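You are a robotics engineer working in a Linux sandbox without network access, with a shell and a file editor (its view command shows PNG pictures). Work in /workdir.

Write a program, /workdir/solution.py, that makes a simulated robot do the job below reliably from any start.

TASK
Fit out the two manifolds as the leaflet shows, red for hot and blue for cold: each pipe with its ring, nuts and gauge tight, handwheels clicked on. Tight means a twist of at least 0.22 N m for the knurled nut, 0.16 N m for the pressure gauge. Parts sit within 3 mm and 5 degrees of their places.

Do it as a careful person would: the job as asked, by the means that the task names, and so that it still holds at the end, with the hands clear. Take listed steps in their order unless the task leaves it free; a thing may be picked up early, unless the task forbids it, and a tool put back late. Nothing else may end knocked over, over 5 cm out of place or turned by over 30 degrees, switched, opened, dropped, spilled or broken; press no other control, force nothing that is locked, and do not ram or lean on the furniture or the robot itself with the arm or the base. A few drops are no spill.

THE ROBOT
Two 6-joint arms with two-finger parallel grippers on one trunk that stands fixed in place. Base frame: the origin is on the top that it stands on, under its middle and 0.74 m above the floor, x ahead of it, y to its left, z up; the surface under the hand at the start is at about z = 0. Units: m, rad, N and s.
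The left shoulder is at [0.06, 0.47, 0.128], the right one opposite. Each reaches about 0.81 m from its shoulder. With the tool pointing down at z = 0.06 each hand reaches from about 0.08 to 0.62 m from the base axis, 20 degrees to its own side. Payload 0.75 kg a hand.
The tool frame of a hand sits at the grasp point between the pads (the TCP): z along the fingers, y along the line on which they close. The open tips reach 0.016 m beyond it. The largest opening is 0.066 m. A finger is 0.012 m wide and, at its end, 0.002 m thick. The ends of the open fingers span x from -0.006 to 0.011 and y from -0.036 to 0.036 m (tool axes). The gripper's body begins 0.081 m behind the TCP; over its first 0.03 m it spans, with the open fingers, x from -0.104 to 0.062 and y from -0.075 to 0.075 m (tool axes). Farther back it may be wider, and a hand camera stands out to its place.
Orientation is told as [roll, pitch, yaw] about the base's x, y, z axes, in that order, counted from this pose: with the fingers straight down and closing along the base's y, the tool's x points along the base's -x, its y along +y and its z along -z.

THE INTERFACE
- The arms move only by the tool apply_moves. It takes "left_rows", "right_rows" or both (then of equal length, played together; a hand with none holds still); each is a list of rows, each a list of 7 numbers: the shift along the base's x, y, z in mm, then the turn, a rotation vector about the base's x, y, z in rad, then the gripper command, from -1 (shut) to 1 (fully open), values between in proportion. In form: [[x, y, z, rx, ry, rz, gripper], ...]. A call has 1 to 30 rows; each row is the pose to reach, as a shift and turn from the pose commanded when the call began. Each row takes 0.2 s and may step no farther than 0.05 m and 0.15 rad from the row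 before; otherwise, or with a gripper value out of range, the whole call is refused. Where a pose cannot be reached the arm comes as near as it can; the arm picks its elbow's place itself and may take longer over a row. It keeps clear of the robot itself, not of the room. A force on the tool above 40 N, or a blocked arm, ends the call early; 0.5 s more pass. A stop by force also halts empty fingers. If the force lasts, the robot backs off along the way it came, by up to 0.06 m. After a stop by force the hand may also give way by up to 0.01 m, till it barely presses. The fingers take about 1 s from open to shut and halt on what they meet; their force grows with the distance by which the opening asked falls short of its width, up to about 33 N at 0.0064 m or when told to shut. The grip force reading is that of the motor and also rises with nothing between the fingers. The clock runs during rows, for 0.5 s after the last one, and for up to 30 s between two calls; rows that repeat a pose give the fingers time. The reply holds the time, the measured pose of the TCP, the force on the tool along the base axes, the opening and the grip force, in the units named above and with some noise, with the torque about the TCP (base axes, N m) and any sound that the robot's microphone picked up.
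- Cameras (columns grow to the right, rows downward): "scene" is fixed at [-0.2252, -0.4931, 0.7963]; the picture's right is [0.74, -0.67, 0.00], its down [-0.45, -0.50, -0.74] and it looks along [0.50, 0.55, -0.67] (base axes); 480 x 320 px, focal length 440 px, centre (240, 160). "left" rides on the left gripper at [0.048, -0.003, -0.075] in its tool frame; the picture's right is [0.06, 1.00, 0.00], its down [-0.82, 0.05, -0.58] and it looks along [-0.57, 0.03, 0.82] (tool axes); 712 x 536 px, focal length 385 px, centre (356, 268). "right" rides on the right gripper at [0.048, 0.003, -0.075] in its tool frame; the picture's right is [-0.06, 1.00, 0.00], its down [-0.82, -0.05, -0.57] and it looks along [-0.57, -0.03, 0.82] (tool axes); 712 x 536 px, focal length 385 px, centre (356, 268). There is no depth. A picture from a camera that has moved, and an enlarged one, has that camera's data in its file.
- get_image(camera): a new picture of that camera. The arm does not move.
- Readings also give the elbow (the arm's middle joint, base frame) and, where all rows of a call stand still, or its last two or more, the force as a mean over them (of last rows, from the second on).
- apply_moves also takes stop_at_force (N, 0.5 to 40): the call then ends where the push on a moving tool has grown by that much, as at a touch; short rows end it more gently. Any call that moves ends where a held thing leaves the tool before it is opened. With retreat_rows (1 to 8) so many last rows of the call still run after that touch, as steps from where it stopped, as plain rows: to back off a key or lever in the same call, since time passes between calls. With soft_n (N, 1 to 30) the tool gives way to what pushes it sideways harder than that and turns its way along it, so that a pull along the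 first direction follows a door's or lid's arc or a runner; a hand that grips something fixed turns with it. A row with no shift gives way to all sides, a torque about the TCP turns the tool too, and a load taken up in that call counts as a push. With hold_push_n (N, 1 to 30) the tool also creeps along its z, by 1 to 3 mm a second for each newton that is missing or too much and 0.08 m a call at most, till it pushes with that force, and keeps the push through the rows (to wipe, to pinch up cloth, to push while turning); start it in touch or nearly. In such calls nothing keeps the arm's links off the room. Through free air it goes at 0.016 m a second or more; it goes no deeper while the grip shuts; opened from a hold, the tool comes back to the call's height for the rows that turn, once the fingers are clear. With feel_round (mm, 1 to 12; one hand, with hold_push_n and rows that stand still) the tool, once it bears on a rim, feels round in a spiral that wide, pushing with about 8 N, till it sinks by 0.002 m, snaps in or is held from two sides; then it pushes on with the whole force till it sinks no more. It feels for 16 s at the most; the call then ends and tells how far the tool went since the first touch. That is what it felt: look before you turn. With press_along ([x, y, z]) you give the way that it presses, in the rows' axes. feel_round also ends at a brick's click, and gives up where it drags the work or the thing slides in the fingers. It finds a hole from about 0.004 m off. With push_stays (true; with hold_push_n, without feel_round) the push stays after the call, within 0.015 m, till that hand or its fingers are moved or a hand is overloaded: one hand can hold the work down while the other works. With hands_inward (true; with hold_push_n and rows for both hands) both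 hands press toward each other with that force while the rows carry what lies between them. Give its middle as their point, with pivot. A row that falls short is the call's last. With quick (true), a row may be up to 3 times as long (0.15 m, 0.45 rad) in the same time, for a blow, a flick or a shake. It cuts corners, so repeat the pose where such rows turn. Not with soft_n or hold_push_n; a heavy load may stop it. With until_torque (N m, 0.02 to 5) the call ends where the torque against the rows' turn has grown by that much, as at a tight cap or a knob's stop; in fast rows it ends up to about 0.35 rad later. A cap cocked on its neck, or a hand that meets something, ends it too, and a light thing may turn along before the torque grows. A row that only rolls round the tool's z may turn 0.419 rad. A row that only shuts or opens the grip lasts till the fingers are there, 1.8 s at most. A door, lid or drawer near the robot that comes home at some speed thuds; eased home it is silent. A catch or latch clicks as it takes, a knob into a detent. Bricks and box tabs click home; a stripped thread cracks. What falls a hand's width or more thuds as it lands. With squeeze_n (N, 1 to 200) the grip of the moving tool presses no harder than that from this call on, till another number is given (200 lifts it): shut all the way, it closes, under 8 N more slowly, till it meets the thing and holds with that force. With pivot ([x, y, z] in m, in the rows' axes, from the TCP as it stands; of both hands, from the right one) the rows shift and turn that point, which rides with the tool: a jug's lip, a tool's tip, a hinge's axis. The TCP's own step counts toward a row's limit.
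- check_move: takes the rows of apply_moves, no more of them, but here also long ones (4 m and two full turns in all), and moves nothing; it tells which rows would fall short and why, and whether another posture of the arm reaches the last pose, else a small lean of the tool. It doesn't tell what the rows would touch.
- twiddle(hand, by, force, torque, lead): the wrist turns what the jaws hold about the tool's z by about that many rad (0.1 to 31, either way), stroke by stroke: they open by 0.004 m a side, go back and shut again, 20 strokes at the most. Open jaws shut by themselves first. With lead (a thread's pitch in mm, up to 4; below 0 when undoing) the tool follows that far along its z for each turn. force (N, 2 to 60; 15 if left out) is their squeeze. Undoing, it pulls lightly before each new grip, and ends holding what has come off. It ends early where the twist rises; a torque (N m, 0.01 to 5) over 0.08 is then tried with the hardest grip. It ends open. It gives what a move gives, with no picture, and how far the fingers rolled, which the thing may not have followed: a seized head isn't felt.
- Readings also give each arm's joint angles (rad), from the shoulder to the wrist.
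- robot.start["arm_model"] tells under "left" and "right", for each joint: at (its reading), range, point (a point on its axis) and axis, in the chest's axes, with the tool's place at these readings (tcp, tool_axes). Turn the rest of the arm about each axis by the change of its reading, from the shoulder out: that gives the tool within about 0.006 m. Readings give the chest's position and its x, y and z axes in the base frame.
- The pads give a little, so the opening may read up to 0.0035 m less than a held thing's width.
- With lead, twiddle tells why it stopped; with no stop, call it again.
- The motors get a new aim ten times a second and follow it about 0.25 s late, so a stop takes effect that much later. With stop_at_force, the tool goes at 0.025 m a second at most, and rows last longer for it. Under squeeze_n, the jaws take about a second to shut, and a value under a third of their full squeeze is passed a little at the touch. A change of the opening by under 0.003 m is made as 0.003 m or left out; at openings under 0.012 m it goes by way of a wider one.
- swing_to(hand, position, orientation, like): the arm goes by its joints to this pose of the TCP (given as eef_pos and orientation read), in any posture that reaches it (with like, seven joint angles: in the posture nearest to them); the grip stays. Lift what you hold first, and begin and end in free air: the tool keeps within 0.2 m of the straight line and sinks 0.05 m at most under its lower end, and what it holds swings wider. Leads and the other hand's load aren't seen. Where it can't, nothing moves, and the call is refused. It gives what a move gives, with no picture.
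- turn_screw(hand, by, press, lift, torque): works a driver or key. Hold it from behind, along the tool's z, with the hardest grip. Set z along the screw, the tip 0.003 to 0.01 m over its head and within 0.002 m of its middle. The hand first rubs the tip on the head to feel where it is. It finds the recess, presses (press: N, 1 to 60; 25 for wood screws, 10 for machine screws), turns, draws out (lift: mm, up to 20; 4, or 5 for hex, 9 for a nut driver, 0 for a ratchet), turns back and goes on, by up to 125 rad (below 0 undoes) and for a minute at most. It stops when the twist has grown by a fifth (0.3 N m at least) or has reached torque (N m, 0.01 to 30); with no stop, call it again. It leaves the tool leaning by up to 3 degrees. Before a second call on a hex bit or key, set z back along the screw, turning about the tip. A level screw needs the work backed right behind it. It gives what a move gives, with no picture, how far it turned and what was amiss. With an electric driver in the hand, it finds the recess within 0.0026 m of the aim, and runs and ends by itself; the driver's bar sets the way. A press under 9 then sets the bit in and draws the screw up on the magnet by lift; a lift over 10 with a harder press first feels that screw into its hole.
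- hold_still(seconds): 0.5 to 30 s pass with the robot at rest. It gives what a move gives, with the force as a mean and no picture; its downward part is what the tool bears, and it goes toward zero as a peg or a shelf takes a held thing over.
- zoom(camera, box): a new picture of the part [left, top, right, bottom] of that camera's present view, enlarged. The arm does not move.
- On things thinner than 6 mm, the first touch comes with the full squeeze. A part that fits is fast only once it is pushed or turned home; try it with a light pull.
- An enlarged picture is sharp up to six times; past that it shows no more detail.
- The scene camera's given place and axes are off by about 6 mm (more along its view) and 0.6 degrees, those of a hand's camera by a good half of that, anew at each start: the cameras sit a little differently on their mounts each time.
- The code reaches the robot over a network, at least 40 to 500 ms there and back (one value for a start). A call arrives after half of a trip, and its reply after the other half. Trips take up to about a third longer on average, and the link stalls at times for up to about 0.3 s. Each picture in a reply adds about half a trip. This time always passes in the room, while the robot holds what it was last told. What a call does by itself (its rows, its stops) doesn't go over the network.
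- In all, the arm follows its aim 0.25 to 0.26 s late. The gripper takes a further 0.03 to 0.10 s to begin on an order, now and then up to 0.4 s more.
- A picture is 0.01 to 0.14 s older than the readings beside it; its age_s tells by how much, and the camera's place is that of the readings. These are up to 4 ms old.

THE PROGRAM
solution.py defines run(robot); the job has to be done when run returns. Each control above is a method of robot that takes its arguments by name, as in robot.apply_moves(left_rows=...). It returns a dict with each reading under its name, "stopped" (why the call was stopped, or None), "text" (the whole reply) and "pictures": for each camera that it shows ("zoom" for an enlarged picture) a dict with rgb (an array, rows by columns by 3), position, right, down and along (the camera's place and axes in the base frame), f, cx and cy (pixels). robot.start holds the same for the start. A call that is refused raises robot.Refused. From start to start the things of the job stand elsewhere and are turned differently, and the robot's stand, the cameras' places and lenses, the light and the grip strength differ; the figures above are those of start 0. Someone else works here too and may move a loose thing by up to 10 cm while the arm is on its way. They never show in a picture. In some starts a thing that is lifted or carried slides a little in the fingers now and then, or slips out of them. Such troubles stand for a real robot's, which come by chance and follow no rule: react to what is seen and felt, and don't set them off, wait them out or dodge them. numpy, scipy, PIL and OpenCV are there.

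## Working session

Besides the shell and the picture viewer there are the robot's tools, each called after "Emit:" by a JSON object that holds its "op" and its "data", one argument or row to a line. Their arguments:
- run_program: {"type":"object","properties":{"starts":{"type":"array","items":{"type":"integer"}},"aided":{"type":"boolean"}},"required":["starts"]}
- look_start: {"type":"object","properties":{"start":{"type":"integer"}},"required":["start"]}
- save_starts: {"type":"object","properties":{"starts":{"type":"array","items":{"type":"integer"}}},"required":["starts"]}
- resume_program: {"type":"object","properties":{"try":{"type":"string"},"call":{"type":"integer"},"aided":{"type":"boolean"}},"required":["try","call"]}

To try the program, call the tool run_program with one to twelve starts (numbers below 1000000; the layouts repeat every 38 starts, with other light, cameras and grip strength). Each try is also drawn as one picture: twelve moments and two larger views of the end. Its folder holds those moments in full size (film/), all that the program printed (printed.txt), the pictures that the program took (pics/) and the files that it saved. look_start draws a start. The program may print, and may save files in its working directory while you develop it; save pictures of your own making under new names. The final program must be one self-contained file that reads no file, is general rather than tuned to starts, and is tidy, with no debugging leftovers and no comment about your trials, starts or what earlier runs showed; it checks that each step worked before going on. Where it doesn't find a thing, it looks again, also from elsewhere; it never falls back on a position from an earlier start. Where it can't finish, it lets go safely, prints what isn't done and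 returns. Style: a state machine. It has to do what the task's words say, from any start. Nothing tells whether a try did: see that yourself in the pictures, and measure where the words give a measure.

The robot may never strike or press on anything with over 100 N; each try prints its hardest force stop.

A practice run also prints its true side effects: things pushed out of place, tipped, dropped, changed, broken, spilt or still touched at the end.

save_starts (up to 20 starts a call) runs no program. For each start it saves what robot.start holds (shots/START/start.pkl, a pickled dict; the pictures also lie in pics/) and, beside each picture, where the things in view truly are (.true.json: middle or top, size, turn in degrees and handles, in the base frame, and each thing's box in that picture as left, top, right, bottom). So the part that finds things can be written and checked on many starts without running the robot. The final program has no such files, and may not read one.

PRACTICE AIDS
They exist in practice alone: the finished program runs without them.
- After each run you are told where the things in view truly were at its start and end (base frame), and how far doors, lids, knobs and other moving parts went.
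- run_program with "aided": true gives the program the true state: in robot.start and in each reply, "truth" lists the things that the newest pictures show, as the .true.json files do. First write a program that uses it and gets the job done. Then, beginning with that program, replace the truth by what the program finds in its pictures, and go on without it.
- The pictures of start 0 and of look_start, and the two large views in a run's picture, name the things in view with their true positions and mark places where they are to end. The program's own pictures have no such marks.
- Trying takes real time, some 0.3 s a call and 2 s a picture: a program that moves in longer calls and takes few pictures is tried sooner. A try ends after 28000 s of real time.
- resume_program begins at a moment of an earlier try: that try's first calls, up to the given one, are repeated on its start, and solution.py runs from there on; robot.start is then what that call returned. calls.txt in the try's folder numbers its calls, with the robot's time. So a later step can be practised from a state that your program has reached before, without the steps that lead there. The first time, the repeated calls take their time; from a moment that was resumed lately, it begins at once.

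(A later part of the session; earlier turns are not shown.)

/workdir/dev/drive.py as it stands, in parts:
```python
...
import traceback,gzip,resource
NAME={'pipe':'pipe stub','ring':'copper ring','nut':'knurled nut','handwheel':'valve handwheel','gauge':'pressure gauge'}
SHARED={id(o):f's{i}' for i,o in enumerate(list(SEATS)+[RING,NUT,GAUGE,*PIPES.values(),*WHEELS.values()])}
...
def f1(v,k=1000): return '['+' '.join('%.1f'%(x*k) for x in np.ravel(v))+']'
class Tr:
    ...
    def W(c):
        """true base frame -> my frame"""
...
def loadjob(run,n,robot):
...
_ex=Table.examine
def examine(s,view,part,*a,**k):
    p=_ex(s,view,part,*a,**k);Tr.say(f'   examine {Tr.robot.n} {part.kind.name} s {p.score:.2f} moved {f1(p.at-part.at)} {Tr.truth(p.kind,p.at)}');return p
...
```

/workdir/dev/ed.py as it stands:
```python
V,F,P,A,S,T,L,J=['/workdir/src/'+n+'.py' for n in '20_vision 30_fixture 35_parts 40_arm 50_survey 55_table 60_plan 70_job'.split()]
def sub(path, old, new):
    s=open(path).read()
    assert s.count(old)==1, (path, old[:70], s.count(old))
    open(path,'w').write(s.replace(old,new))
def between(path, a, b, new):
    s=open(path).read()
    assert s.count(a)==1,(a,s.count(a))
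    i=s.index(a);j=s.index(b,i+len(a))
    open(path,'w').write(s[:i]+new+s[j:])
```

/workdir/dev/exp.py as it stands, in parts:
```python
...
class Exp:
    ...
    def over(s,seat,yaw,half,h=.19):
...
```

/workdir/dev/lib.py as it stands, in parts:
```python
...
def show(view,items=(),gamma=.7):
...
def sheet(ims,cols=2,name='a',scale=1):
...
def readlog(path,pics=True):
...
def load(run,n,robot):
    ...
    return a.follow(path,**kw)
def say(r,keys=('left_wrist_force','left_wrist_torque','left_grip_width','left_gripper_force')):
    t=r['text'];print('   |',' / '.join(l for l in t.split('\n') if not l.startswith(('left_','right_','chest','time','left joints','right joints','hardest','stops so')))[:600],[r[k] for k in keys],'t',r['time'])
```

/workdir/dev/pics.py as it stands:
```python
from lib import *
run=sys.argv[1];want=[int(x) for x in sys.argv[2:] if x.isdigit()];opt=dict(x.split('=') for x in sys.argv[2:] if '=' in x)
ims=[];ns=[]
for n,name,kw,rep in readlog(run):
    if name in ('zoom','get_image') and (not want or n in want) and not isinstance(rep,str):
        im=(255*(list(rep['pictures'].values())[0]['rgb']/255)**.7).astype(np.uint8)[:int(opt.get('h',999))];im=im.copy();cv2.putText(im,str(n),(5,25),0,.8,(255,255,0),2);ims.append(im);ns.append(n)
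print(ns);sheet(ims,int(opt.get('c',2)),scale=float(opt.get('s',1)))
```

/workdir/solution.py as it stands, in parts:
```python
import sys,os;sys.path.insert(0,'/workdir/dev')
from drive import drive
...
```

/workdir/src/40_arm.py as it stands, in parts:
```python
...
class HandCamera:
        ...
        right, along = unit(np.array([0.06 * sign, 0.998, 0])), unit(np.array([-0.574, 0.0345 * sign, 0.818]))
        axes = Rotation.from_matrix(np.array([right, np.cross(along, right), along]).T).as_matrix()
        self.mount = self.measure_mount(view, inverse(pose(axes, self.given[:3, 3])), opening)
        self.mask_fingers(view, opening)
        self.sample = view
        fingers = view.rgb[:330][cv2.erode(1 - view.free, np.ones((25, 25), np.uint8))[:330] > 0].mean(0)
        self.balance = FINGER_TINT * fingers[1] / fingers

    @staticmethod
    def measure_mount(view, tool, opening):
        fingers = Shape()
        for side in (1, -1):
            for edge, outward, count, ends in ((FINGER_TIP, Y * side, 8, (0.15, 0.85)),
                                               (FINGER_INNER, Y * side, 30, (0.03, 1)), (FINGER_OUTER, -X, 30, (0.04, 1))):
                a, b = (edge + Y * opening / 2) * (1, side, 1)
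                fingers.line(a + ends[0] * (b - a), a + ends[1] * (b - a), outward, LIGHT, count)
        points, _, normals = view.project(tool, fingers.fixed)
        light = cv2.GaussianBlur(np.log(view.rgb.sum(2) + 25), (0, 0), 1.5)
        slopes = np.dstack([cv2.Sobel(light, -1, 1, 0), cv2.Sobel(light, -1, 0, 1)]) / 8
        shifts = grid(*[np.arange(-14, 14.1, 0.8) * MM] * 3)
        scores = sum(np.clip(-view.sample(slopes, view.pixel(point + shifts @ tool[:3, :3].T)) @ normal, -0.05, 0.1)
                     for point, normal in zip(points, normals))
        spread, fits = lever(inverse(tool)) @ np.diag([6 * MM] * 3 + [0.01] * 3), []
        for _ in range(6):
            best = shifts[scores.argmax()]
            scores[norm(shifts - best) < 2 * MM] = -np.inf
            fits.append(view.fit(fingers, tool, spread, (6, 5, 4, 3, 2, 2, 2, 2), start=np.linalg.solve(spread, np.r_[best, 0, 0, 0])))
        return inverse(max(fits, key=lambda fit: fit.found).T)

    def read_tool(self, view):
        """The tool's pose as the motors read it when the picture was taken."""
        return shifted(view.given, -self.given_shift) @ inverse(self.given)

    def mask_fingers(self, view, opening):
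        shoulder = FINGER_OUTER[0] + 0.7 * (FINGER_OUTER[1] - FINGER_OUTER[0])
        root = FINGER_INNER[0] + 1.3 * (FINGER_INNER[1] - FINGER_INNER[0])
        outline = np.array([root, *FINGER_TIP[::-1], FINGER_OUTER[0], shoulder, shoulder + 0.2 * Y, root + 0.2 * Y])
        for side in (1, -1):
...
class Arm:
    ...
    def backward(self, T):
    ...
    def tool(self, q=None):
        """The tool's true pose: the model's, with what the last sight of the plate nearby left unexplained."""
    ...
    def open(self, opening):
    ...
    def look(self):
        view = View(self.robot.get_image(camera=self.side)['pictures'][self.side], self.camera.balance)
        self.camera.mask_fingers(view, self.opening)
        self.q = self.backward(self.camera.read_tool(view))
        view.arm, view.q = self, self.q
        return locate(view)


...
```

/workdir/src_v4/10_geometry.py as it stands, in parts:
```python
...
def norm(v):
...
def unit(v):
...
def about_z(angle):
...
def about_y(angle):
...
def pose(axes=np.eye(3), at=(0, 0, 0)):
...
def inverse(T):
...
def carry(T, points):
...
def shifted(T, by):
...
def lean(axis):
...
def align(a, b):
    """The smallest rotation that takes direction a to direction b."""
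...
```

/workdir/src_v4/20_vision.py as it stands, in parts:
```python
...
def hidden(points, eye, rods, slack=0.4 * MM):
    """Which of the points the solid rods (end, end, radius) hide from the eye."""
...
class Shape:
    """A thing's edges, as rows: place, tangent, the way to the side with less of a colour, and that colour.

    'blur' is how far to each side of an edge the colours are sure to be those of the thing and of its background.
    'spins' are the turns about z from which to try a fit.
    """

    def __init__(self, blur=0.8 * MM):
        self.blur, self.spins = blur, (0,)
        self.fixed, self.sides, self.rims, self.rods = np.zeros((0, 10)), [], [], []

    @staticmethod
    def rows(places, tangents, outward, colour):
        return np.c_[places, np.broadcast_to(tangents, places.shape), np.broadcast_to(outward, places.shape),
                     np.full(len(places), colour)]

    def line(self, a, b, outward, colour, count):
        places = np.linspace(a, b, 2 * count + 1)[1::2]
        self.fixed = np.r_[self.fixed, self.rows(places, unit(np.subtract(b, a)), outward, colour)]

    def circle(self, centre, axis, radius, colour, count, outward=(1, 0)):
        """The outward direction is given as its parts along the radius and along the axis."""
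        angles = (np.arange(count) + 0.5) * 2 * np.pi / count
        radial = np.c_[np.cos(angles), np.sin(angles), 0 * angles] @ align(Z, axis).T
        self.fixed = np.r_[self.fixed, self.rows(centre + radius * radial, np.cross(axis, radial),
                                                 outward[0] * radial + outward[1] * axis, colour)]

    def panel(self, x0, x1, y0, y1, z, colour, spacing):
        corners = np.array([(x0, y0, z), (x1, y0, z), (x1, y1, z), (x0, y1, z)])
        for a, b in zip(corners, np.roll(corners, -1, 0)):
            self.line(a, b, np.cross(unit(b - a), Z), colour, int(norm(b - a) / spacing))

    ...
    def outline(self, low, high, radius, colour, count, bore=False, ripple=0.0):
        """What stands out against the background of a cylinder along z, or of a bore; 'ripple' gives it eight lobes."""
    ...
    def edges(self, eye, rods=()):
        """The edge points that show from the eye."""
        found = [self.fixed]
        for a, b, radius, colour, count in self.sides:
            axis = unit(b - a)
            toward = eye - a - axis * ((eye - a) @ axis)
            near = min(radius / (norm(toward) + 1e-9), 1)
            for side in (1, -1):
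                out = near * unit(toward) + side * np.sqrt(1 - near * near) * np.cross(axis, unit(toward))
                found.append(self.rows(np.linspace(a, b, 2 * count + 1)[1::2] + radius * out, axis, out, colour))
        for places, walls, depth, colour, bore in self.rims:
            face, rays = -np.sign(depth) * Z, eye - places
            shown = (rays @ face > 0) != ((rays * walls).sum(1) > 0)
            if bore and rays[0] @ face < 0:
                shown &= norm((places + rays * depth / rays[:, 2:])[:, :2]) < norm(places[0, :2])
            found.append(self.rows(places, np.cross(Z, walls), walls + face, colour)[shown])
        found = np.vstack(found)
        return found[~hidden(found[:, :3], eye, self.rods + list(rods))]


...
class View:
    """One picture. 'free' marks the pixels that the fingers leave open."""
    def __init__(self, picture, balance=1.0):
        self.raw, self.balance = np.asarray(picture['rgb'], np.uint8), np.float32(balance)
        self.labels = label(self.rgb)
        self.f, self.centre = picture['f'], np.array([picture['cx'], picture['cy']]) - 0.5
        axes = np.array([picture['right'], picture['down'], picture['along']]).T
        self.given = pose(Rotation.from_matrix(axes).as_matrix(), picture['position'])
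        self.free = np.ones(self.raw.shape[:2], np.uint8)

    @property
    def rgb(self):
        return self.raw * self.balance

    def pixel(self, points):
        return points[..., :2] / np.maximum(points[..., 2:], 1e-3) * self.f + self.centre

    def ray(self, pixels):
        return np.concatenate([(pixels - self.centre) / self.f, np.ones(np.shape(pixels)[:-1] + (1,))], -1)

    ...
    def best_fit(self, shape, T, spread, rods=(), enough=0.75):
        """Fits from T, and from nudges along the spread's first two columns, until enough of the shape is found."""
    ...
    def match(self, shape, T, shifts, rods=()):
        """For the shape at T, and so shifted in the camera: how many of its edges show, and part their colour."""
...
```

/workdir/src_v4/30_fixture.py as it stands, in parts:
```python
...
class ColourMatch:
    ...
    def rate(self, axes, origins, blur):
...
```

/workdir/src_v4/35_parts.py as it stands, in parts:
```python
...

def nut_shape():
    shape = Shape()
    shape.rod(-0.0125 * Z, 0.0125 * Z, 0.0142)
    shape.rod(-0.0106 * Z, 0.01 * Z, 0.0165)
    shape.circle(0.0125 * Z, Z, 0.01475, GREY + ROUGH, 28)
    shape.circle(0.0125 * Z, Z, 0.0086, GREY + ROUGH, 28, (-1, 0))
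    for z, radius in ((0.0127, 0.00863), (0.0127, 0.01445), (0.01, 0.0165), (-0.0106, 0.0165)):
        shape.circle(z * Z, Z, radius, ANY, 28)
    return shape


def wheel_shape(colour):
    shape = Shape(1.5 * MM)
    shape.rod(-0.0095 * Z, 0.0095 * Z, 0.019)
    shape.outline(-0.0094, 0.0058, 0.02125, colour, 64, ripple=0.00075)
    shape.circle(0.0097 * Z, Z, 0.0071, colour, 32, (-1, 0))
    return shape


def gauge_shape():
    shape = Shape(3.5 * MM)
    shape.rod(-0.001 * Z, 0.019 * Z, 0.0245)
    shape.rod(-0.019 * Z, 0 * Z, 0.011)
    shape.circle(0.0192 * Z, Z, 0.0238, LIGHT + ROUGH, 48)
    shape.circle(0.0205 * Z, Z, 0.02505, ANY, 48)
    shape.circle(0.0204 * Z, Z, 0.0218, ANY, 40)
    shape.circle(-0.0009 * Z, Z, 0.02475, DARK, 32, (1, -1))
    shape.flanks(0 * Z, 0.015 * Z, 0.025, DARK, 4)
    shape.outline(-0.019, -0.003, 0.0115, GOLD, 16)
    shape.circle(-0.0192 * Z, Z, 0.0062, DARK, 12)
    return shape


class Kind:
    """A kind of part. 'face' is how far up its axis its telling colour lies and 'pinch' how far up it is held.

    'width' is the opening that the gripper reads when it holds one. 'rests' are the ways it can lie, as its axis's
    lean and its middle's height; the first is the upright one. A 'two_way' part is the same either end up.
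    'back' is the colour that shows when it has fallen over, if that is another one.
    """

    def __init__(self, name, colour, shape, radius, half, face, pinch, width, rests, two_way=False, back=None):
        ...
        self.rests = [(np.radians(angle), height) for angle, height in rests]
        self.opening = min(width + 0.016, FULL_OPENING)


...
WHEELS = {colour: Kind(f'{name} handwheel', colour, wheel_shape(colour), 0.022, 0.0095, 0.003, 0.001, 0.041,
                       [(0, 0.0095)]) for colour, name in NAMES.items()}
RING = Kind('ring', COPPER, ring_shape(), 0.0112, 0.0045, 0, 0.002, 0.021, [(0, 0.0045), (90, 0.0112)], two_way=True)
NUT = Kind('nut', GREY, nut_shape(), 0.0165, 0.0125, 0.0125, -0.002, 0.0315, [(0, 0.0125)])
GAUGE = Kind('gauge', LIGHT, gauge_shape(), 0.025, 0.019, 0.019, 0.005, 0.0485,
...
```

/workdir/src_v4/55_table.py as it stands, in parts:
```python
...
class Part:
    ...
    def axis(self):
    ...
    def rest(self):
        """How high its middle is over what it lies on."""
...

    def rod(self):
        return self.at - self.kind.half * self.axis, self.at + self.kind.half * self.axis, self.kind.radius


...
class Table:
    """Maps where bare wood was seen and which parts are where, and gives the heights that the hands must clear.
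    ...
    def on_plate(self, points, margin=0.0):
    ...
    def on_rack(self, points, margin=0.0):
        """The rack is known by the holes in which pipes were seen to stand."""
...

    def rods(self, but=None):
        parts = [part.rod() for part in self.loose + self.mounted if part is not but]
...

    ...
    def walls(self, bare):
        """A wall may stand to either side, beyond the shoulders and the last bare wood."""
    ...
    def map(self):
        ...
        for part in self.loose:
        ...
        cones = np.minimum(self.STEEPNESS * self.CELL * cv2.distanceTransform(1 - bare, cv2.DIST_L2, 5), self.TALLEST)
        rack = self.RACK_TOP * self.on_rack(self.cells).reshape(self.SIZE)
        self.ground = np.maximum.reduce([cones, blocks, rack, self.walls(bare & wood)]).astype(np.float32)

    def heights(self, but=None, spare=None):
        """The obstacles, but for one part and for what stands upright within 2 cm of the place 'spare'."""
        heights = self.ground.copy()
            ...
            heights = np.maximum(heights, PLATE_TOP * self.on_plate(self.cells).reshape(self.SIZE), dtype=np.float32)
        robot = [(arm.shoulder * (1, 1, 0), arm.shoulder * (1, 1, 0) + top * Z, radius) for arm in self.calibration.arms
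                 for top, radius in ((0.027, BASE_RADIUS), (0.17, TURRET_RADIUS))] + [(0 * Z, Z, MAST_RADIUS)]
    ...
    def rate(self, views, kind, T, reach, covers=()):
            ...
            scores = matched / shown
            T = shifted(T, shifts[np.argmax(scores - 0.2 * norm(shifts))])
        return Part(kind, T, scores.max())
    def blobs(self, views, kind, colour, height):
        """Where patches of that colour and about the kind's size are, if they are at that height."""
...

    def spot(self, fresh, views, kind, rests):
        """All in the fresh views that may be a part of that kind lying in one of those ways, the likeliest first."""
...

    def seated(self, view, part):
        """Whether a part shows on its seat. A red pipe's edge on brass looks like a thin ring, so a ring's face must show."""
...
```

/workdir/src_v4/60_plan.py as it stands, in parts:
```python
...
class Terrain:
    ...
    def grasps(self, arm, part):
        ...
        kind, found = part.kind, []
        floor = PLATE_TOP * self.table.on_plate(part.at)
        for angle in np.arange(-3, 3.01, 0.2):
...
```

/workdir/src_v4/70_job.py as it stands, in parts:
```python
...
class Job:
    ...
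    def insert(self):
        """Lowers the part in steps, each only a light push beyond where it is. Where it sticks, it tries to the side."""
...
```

```bash
cd /workdir; grep "SHOT" runs/033_start{1,4,6,7}/trace.txt | sed 's/runs.033_//;s/.trace.txt: *SHOT//' | awk '{k=$1" "$3" "$4" "$5" "$6" "$7" "$8; a[k]=a[k]" "$2} END{for(k in a) print k,":",a[k]}' | sort; python dev/calls.py 033_start24 456 459 | cut -c1-200
cat > dev/shots.py <<'P'
"""crops around tumbled parts in the SHOT pictures -> v/shots.pkl"""
from drive import *
import re
out=[]
for run in sys.argv[1:]:
    lines=[re.match(r'\s*SHOT (\d+) (.*) (\[.*\]) (\S+) (\S+)',l) for l in open(f'/workdir/runs/{run}/trace.txt')];shots={int(m[1]):m for m in lines if m}
    ns=sorted(int(os.path.basename(p)[:4]) for p in glob.glob(f'/workdir/runs/{run}/states/*shots.pkl'))
    class R: n=0
    Tr.robot=R;cur=None
    for n,name,kw,rep in readlog(run):
        if n in shots:
            m=shots[n];st=min(k for k in ns if k>=n)
            if st!=cur: job,_=loadjob(run,st,R);cur=st
            a=job.arms[0];v=View(rep['pictures']['left'],a.camera.balance);a.camera.mask_fingers(v,.066);v.eye=a.tool(a.backward(a.camera.read_tool(v)))@a.camera.mount
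            out.append(dict(run=run,n=n,st=st,name=m[2],at=carry(Tr.W(),eval(m[3])),tilt=float(m[4]),yaw=float(m[5]),view=v))
pickle.dump(out,open('/workdir/v/shots.pkl','wb'));print(len(out))
P
python dev/shots.py 033_start1 033_start6 033_start7; python - <<'P'
import sys;sys.path.insert(0,'/workdir/dev')
from drive import *
ims=[]
for i,s in enumerate(pickle.load(open('v/shots.pkl','rb'))):
    if s['name'] in('nut',) or 'wheel' in s['name']:
        v=s['view'];p=carry(inverse(v.eye),s['at']);u=v.pixel(p);r=int(.036*v.f/p[2])
        im=cv2.getRectSubPix(show(v),(2*r,2*r),tuple(map(float,u)));im=cv2.resize(im,(230,230),interpolation=cv2.INTER_CUBIC)
        cv2.putText(im,f"{i} {s['tilt']:.0f}",(3,16),0,.5,(255,255,0),1);ims.append(im)
sheet(ims,6)
P
```

```text
start1 blue pipe [0.305, 0.269, 0.008] 90 :  85 87 89
start6 blue handwheel [0.421, 0.044, 0.017] 24 :  275 277
start6 red pipe [0.31, 0.25, 0.037] 62 :  84 86 88
start6 red pipe [0.468, 0.138, 0.008] 90 :  61 63
start6 ring [0.349, 0.42, 0.005] 180 -82.0 :  148 150 152
start7 blue handwheel [0.308, 0.086, 0.022] 180 :  275 277 279
start7 blue pipe [0.467, 0.314, 0.008] 90 :  81 83 86
start7 red pipe [0.354, 0.401, 0.032] 90 :  47 49 51
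start7 ring [0.471, 0.278, 0.005] 180 113.0 :  160 162 165
456 apply l 1 [ 1.6 -4.5 10.  -0.   0.   0.   0.4]  [160.1  79.1  26.9] F [-1.4, 4.3, -3.6] w 0.0471 t 738.9 
457 apply l 1 [ 0.  0.  0.  0.  0.  0. -1.] {'squeeze_n': 200} [160.1  78.8  27.2] F [-1.0, 3.1, 0.6] w 0.032 t 740.0 
458 apply l 18 [110.3   6.8 150.7   0.   -0.   -0.   -1. ]  [160.9  81.  115.2] F [0.1, 0.8, -0.3] w 0.0 t 742.1 stopped in row 5 (left hand): the held thing left the tool; the commanded pose is now t
459 apply l 1 [ 0.  0.  0.  0.  0.  0. -1.]  [160.9  81.  115.2] F [-0.3, 1.5, 0.3] w 0.0 t 742.9 
25
```

View /workdir/v/a.png

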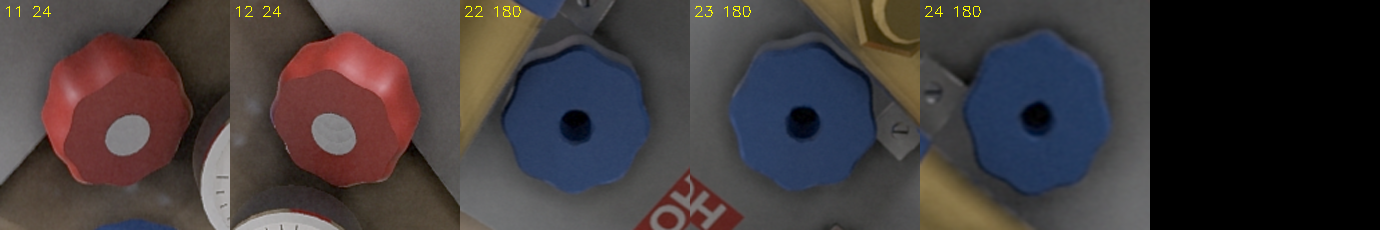

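```bash
cd /workdir; grep -E "SHOT|HELD|HOVER" runs/031_start0/trace.txt | cut -c1-120; ls runs/031_start0/states | head -5; cat > dev/shots0.py <<'P'
from drive import *
class R: n=0
Tr.robot=R;run='031_start0'
st=[int(os.path.basename(p)[:4]) for p in sorted(glob.glob(f'/workdir/runs/{run}/states/*'))];st=min(k for k in st if k>=87)
job,_=loadjob(run,st,R);out=[x for x in pickle.load(open('/workdir/v/shots.pkl','rb')) if x['run']!=run];ims=[]
for n,name,kw,rep in readlog(run):
    if n>90: break
    if name=='get_image' and n in (34,33,32,35,40,46,48,50,52,57,63,65,67):
        a=job.arms[0];v=View(rep['pictures']['left'],a.camera.balance);a.camera.mask_fingers(v,rep.get('left_grip_width',.066));v.eye=a.tool(a.backward(a.camera.read_tool(v)))@a.camera.mount
        t=min((t for t in rep['truth'] if t['name']=='knurled nut'),key=lambda t:norm(carry(inverse(v.eye),carry(Tr.W(),t['centre'])))-t['tilt'])
        s=dict(run=run,n=n,st=st,name='nut',at=carry(Tr.W(),t['centre']),tilt=t['tilt'],yaw=t['yaw'],view=v);out.append(s)
        p=carry(inverse(v.eye),s['at']);u=v.pixel(p);r=int(.03*v.f/p[2]);f=v.free;v.free=f*0+1
        im=cv2.getRectSubPix(show(v),(2*r,2*r),tuple(map(float,u)));im=cv2.resize(im,(280,280),interpolation=cv2.INTER_CUBIC);v.free=f
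        cv2.putText(im,f"{len(out)-1} n{n} {s['tilt']:.0f}",(3,16),0,.5,(255,255,0),1);ims.append(im)
sheet(ims,5);pickle.dump(out,open('/workdir/v/shots.pkl','wb'))
P
python dev/shots0.py
```

```text
HOVER 34
HELD 40
SHOT 46 nut 1.5707963267948966 [162.0 186.0 16.5] T-me [-0.9 -2.8 0.5] tilt 90
SHOT 48 nut 1.5707963267948966 [162.0 186.0 16.5] T-me [-0.9 -2.9 0.5] tilt 90
SHOT 50 nut 1.5707963267948966 [162.0 186.0 16.5] T-me [-0.8 -2.9 0.5] tilt 90
HOVER 52
HELD 57
SHOT 63 nut 3.141592653589793 [162.0 186.0 12.5] T-me [2.1 -3.1 0.5] tilt 180
SHOT 65 nut 3.141592653589793 [162.0 186.0 12.5] T-me [2.1 -3.1 0.5] tilt 180
SHOT 67 nut 3.141592653589793 [162.0 186.0 12.5] T-me [2.2 -3.1 0.5] tilt 180
HOVER 69
HELD 76
SHOT 82 red handwheel 1.5707963267948966 [159.0 90.0 22.0] T-me [-17.1 14.2 -12.0] tilt 0
SHOT 84 red handwheel 1.5707963267948966 [159.0 90.0 22.0] T-me [-17.1 14.1 -12.0] tilt 0
SHOT 87 red handwheel 1.5707963267948966 [159.0 90.0 22.0] T-me [-17.1 14.0 -12.0] tilt 0
HOVER 89
0027_search.pkl
0093_choose.pkl
0098_carry.pkl
0110_choose.pkl
0115_carry.pklTraceback (most recent call last):
  File "/workdir/dev/shots0.py", line 10, in <module>
    t=min((t for t in rep['truth'] if t['name']=='knurled nut'),key=lambda t:norm(carry(inverse(v.eye),carry(Tr.W(),t['centre'])))-t['tilt'])
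ValueError: min() iterable argument is empty
```

View /workdir/v/a.png

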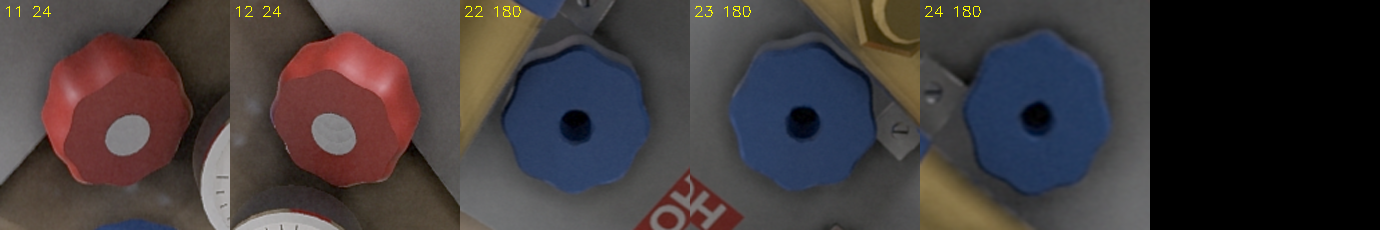

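```bash
cd /workdir; sed -i 's/n in (34,33,32,35,40,46,48,50,52,57,63,65,67)/n in (34,40,46,48,50,52,57,63,65,67)/; s/for t in rep\[.truth.\] if t\[.name.\]==.knurled nut.),key/for t in rep["truth"] if t["name"]=="knurled nut"),default=None,key/' dev/shots0.py; sed -i 's/^        s=dict(run=run/        if t is None: print("none",n);continue\n        s=dict(run=run/' dev/shots0.py; python dev/shots0.py
```

```text
none 63
none 65
none 67
```

View /workdir/v/a.png

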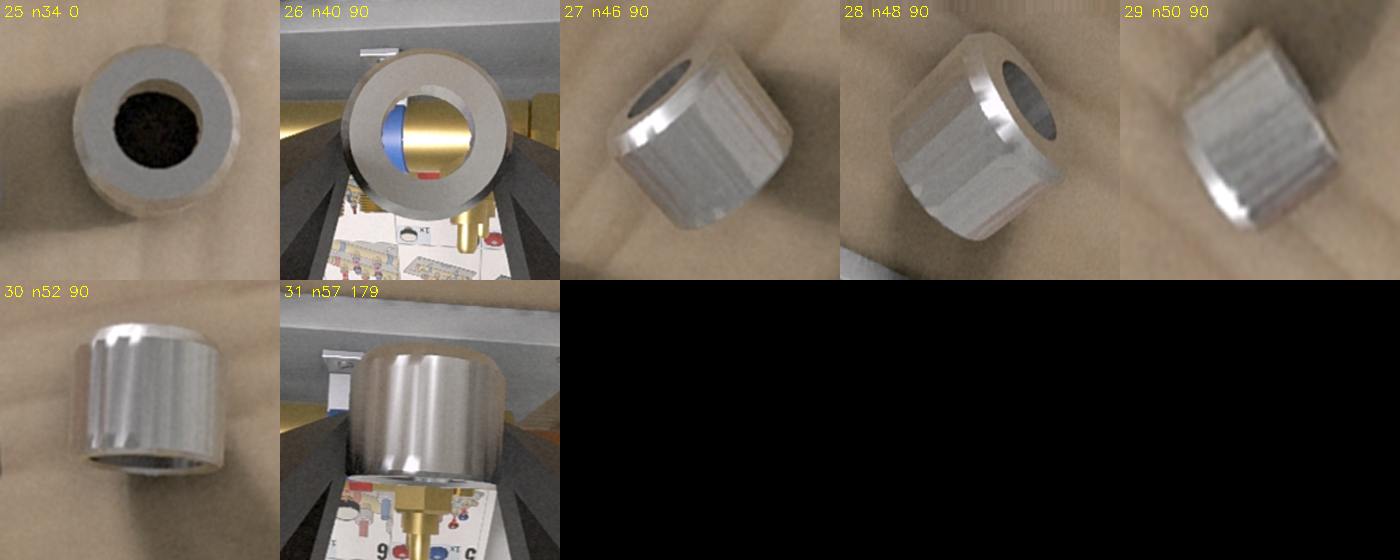

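```bash
cd /workdir; sed -i 's/        if t is None: print("none",n);continue/        if t is None: t=dict(centre=carry(inverse(Tr.W()),(.1641,.1829,.0125)),tilt=180,yaw=0)/; s/n in (34,40,46,48,50,52,57,63,65,67)/n in (34,46,48,50,52,63,65,67)/; s/sheet(ims,5)/sheet(ims[-3:],5,scale=1.5)/' dev/shots0.py; python dev/shots0.py
```

```text
(no output)
```

View /workdir/v/a.png

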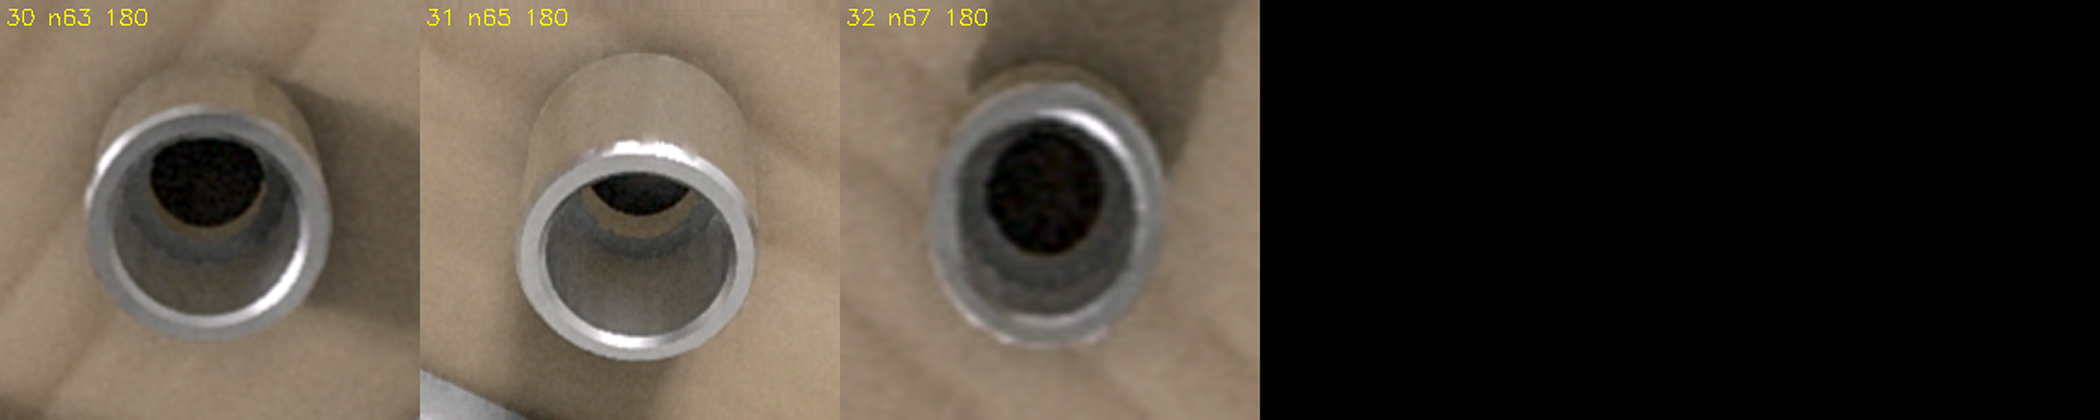

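```bash
cd /workdir
python dev/pics.py 033_start17 145 150 152 160 c=2 h=400
```

```text
[145, 150, 152, 160]
```

View /workdir/v/a.png

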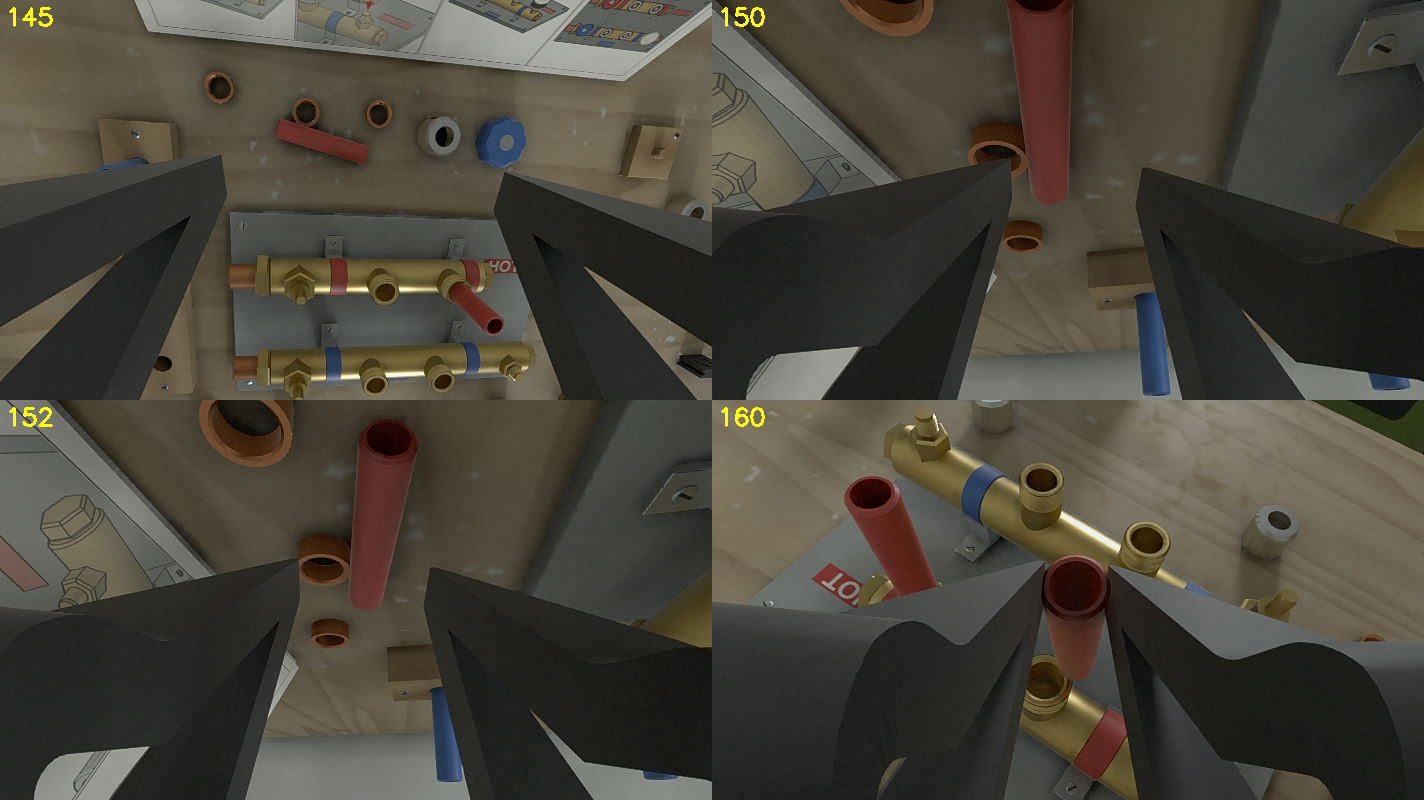

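```bash
cd /workdir; cp -r src src_v5; python - <<'P'
import sys;sys.path.insert(0,'dev')
from ed import *
# --- facing edges
sub(V,'''    """A thing's edges, as rows: place, tangent, the way to the side with less of a colour, and that colour.

    'blur' is''','''    """A thing's edges, as rows: place, tangent, the way to the side with less of a colour, that colour, and facing.

    An edge counts only from directions whose cosine with its facing is at least the facing's length.
    'blur' is''')
sub(V,"np.zeros((0, 10)), [], [], []","np.zeros((0, 13)), [], [], []")
between(V,"    def rows(places","    def line(",'''    def rows(places, tangents, outward, colour, facing=0):
        tangents, outward, facing = (np.broadcast_to(each, places.shape) for each in (tangents, outward, facing))
        return np.c_[places, tangents, outward, np.full(len(places), colour), facing]

''')
between(V,"    def circle(self","    def panel(",'''    def circle(self, centre, axis, radius, colour, count, outward=(1, 0), facing=(0, 0)):
        """The outward direction and the facing are given as their parts along the radius and along the axis."""
        angles = (np.arange(count) + 0.5) * 2 * np.pi / count
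        radial = np.c_[np.cos(angles), np.sin(angles), 0 * angles] @ align(Z, axis).T
        outward, facing = (across * radial + along * axis for across, along in (outward, facing))
        rows = self.rows(centre + radius * radial, np.cross(axis, radial), outward, colour, facing)
        self.fixed = np.r_[self.fixed, rows]

''')
sub(V,"        found = [self.fixed]\n","        facing = self.fixed[:, 10:]\n        found = [self.fixed[((unit(eye - self.fixed[:, :3]) - facing) * facing).sum(1) >= 0]]\n")
between(P,"def nut_shape","def gauge_shape",'''def nut_shape():
    """The nut is a mirror: it is grey only where it faces up, and takes the table's colour elsewhere."""
    shape = Shape()
    shape.rod(-0.0125 * Z, 0.0125 * Z, 0.0142)
    shape.rod(-0.0106 * Z, 0.01 * Z, 0.0165)
    shape.circle(0.0125 * Z, Z, 0.01475, GREY + ROUGH, 28, facing=(0, 0.4))
    shape.circle(0.0125 * Z, Z, 0.0086, GREY + ROUGH, 28, (-1, 0), (0, 0.4))
    shape.circle(-0.0125 * Z, Z, 0.016, GREY + ROUGH, 28, facing=(0, -0.4))
    shape.circle(0.0115 * Z, Z, 0.0157, GREY + ROUGH, 48, (0, 1), (0.75, 0))
    shape.circle(-0.012 * Z, Z, 0.0163, GREY + ROUGH, 48, (0, -1), (0.75, 0))
    for z, radius in ((0.0127, 0.00863), (0.0127, 0.01445), (0.01, 0.0165), (-0.0106, 0.0165)):
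        shape.circle(z * Z, Z, radius, ANY, 28)
    for radius in (0.0135, 0.0157):
        shape.circle(-0.0127 * Z, Z, radius, ANY, 28, facing=(0, -0.05))
    return shape


def wheel_shape(colour):
    shape = Shape(1.5 * MM)
    shape.rod(-0.0095 * Z, 0.0095 * Z, 0.019)
    shape.outline(-0.0094, 0.0058, 0.02125, colour, 64, ripple=0.00075)
    shape.circle(0.0097 * Z, Z, 0.0071, colour, 32, (-1, 0))
    shape.circle(-0.0097 * Z, Z, 0.0045, DARK, 32)
    return shape


''')
P
cat > dev/circ.py <<'P'
"""measures radii of circular edges of an upside-down part: radial profiles in close shots"""
from drive import *
S=pickle.load(open('/workdir/v/shots.pkl','rb'))
ims=[]
for i,kind in ((22,WHEELS[BLUE]),(23,WHEELS[BLUE]),(30,NUT),(31,NUT)):
    s=S[i];v=s['view'];T=pose(DOWN,s['at']);f=v.best_fit(kind.shape,inverse(v.eye)@T,np.diag([2*MM,2*MM,.7*MM,.01,.01,.2]));print(i,f.share,f1((v.eye@f.T)[:3,3]-s['at']))
    rs=np.arange(2,24,.1)*MM;an=np.linspace(0,2*np.pi,200);P=rs[:,None,None]*np.c_[np.cos(an),np.sin(an),0*an]-kind.half*Z
    uv=v.pixel(carry(f.T,P)).astype(np.float32);im=(255*(cv2.remap(v.rgb,uv,None,cv2.INTER_LINEAR).clip(0,255)/255)**.6).astype(np.uint8);im=cv2.resize(im,(330,440))
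    for r in range(2,24,2): cv2.putText(im,'-%d'%r,(0,(r-2)*20+4),0,.4,(255,255,0),1)
    ims.append(im)
sheet(ims,4)
P
python dev/circ.py
```

```text
22 0.7916666666666666 [0.1 0.2 0.8]
23 0.8020833333333334 [-0.4 -0.9 0.9]
30 0.9072164948453608 [-1.1 0.8 0.1]
31 0.7755102040816326 [-0.3 1.1 0.1]
```

View /workdir/v/a.png

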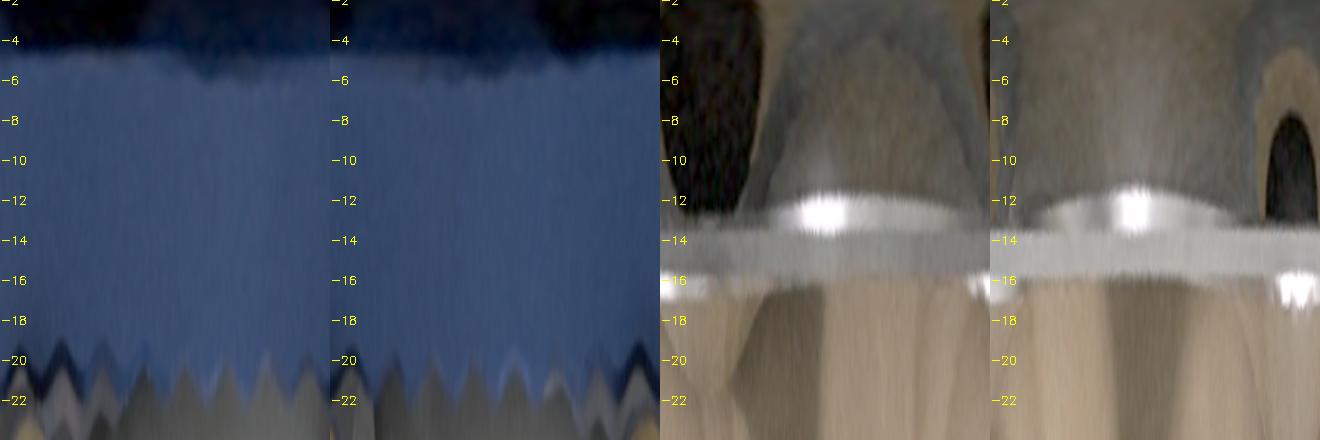

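```bash
cd /workdir; python - <<'P'
import sys;sys.path.insert(0,'dev')
from ed import *
sub(P,'''    'back' is the colour that shows when it has fallen over, if that is another one.
''','''    'leans' are further ways, propped up by something. 'back' is the colour that shows when it has fallen over.
''')
sub(P,'''        self.opening = min(''','''        self.leans = [(angle, radius * np.sin(angle) + half * abs(np.cos(angle)))
                      for angle in np.radians([20, 40, 60, 75, 115, 135, 160][:4 if two_way else 7])]
        self.opening = min(''')
sub(P,"[(0, 0.0095)]) for","[(0, 0.0095), (70, 0.023), (180, 0.0095)]) for")
sub(P,"NUT = Kind('nut', GREY, nut_shape(), 0.0165, 0.0125, 0.0125, -0.002, 0.0315, [(0, 0.0125)])","NUT = Kind('nut', GREY, nut_shape(), 0.0165, 0.0125, 0.0125, -0.002, 0.0315, [(0, 0.0125), (90, 0.0165), (180, 0.0125)])")
between(T,"    @property\n    def rest(self):","    def rod(self):","")
sub(T,'''    def rods(self, but=None):''','''    def floor(self, points):
        """The height of what a thing at each of these places lies on."""
        return np.maximum(PLATE_TOP * self.on_plate(points), self.RACK_TOP * self.on_rack(points))

    def floors(self, place, margin):
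        """The heights of all that a thing at that place may rest on, if it reaches out so far."""
        return set(self.floor(place + np.r_[CIRCLE[::3] * margin, [0 * Z]]).tolist())

    def rods(self, but=None):''')
sub(T,'''        rack = self.RACK_TOP * self.on_rack(self.cells).reshape(self.SIZE)
        self.ground = np.maximum.reduce([cones, blocks, rack, self.walls(bare & wood)]).astype(np.float32)''',
'''        self.ground = np.maximum.reduce([cones, blocks, self.walls(bare & wood)]).astype(np.float32)''')
between(T,'''        """The obstacles, but for one part''',"        robot = [",'''        """The obstacles, but for one part and its floor, and for what stands upright within 2 cm of the place 'spare'."""
        floors = self.floor(self.cells).reshape(self.SIZE)
        heights = np.maximum(self.ground, floors * (floors > (self.floor(but.at) if but else 0)), dtype=np.float32)
''')
between(T,"    def spot(self","    def examine(",'''    @staticmethod
    def attitudes(kind, angle):
        """The axes of a part that leans at that angle, each way round."""
        count = int(12 * np.sin(angle) * (1 + kind.half / kind.radius) ** 0.5) * 2 or 1
        yaws = np.arange(count // 2 if kind.two_way and angle > 1.5 else count) * 2 * np.pi / count
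        return [about_z(yaw) @ about_y(angle) for yaw in yaws]

    def spot(self, fresh, views, kind, rests):
        """All in the fresh views that may be a part of that kind lying in one of those ways, the likeliest first."""
        found = []
        for (angle, height), floor in itertools.product(rests, (0, PLATE_TOP, self.RACK_TOP)):
            colour, face = (kind.colour, kind.face) if angle < 1.2 else (kind.back, 0)
            for place in self.blobs(fresh, kind, colour, floor + height + face * np.cos(angle)):
                if floor in self.floors(place, 0.008 + kind.half * np.sin(angle)) and self.vacant(place):
                    found += [self.rate(views, kind, pose(axes, place - face * axes[:, 2]), 0.014)
                              for axes in self.attitudes(kind, angle)]
        return sorted((part for part in found if self.vacant(part.at)), key=lambda part: -part.score)

    def vacant(self, place):
        return not hidden(place[None] * (1, 1, 0), place + Z, self.rods())[0]

''')
sub(T,'''    def seated(self''','''    def reconsider(self, view, part):
        """Fits a part in a close picture as it seems likeliest to lie, of all the ways that it can."""
        kind, guesses = part.kind, []
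        for (angle, height), floor in itertools.product(kind.rests + kind.leans, self.floors(part.at, kind.half)):
            tries = [self.rate([view], kind, pose(axes, (*part.at[:2], floor + height)), 0.015)
                     for axes in self.attitudes(kind, angle)]
            guesses += sorted(tries, key=lambda guess: -guess.score)[:2]
        guesses = sorted(guesses, key=lambda guess: -guess.score)[:10]
        return max((self.examine(view, guess, 0.005) for guess in guesses), key=lambda found: found.score)

    def seated(self''')
sub(T,"T = shifted(T, shifts[np.argmax(scores - 0.2 * norm(shifts))])","T = shifted(T, shifts[np.argmax(scores + 0.1 * shown / shown.max() - 0.2 * norm(shifts))])")
sub(L,"floor = PLATE_TOP * self.table.on_plate(part.at)","floor = self.table.floor(part.at)")
P
cat > dev/closetest.py <<'P'
from drive import *
S=pickle.load(open('/workdir/v/shots.pkl','rb'));KIND={k.name:k for k in [RING,NUT,GAUGE,*PIPES.values(),*WHEELS.values()]}
class R: n=0
Tr.robot=R;Table.examine=sys.modules['drive']._ex;ims=[];jobs={};sel=[int(x) for x in sys.argv[1:]]
for i,s in enumerate(S):
    v=s['view'];d=carry(inverse(v.eye),s['at'])
    if sel and i not in sel or not sel and norm(d)>.24: continue
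    key=s['run'],s['st']
    if key not in jobs: jobs={key:loadjob(*key,R)[0]}
    t=jobs[key].table;t.loose=[p for p in t.loose if norm(p.at-s['at'])>.03];t.mounted=[p for p in t.mounted if norm(p.at-s['at'])>.03]
    kind=KIND[s['name']] if i not in (11,12) else WHEELS[RED]
    p=Part(kind,pose(at=(*(s['at'][:2]+(.005,-.004)),kind.rests[0][1])));t0=time.time();up=t.examine(v,p,.015);f=t.reconsider(v,p)
    print(i,s['name'],'true',s['tilt'],'| up %.2f'%up.score,'| best %.2f lean %.0f'%(f.score,lean(f.axis)*57.3),'err',f1(f.at-s['at']),'%.1fs'%(time.time()-t0))
    u=v.pixel(d);r=int((.02+max(kind.half,kind.radius))*v.f/d[2]);im=cv2.resize(cv2.getRectSubPix(show(v,[(kind.shape,inverse(v.eye)@f.T)]),(2*r,2*r),tuple(map(float,u))),(200,200),interpolation=cv2.INTER_AREA)
    cv2.putText(im,str(i),(3,16),0,.5,(255,255,0),1);ims.append(im)
sheet(ims,7)
P
python dev/closetest.py
```

```text
0 blue pipe true 90.0 | up 0.39 | best 0.78 lean 94 err [-10.7 3.6 1.5] 6.9s
1 blue pipe true 90.0 | up 0.18 | best 0.84 lean 92 err [-1.9 0.7 0.9] 6.7s
3 red pipe true 90.0 | up 0.10 | best 0.69 lean 91 err [0.1 1.0 -0.1] 5.3s
4 red pipe true 90.0 | up 0.29 | best 0.80 lean 88 err [-1.6 1.3 -1.6] 5.4s
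5 red pipe true 62.0 | up 0.16 | best 0.79 lean 74 err [15.2 0.8 -4.9] 7.0s
6 red pipe true 62.0 | up 0.16 | best 0.92 lean 64 err [6.6 4.3 -4.5] 6.8s
8 ring true 180.0 | up 0.93 | best 0.97 lean 25 err [-0.8 1.5 4.3] 4.0s
9 ring true 180.0 | up 0.92 | best 0.96 lean 0 err [-1.3 1.4 -0.5] 3.6s
11 blue handwheel true 24.0 | up 0.53 | best 0.97 lean 23 err [1.2 0.1 1.3] 13.8s
12 blue handwheel true 24.0 | up 0.51 | best 0.98 lean 23 err [0.6 0.1 1.2] 14.0s
13 red pipe true 90.0 | up 0.10 | best 0.79 lean 83 err [1.8 -1.7 -8.6] 6.7s
14 red pipe true 90.0 | up 0.11 | best 0.78 lean 88 err [0.4 -0.5 -0.9] 4.9s
16 blue pipe true 90.0 | up 0.36 | best 0.84 lean 88 err [-0.7 -0.3 1.7] 6.1s
17 blue pipe true 90.0 | up 0.06 | best 0.81 lean 92 err [-0.6 -1.3 2.4] 6.0s
19 ring true 180.0 | up 0.92 | best 0.95 lean 0 err [-0.5 -0.5 -0.2] 3.9s
20 ring true 180.0 | up 0.93 | best 0.94 lean 0 err [-0.6 -0.7 -0.7] 4.3s
22 blue handwheel true 180.0 | up 0.46 | best 0.85 lean 178 err [0.0 0.7 2.0] 16.5s
23 blue handwheel true 180.0 | up 0.45 | best 0.87 lean 180 err [-0.5 -1.0 1.3] 15.9s
25 nut true 0 | up 0.91 | best 0.91 lean 0 err [-2.9 -0.8 0.7] 5.3s
26 nut true 90 | up 0.31 | best 0.79 lean 90 err [-1.0 1.1 2.2] 7.0s
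27 nut true 90 | up 0.24 | best 0.70 lean 90 err [-0.9 0.2 1.9] 7.0s
29 nut true 90 | up 0.29 | best 0.81 lean 89 err [-2.8 2.7 -1.9] 6.8s
30 nut true 180 | up 0.53 | best 0.91 lean 180 err [-1.1 0.8 0.1] 6.6s
31 nut true 180 | up 0.53 | best 0.83 lean 180 err [-0.3 1.1 0.1] 6.5s
```

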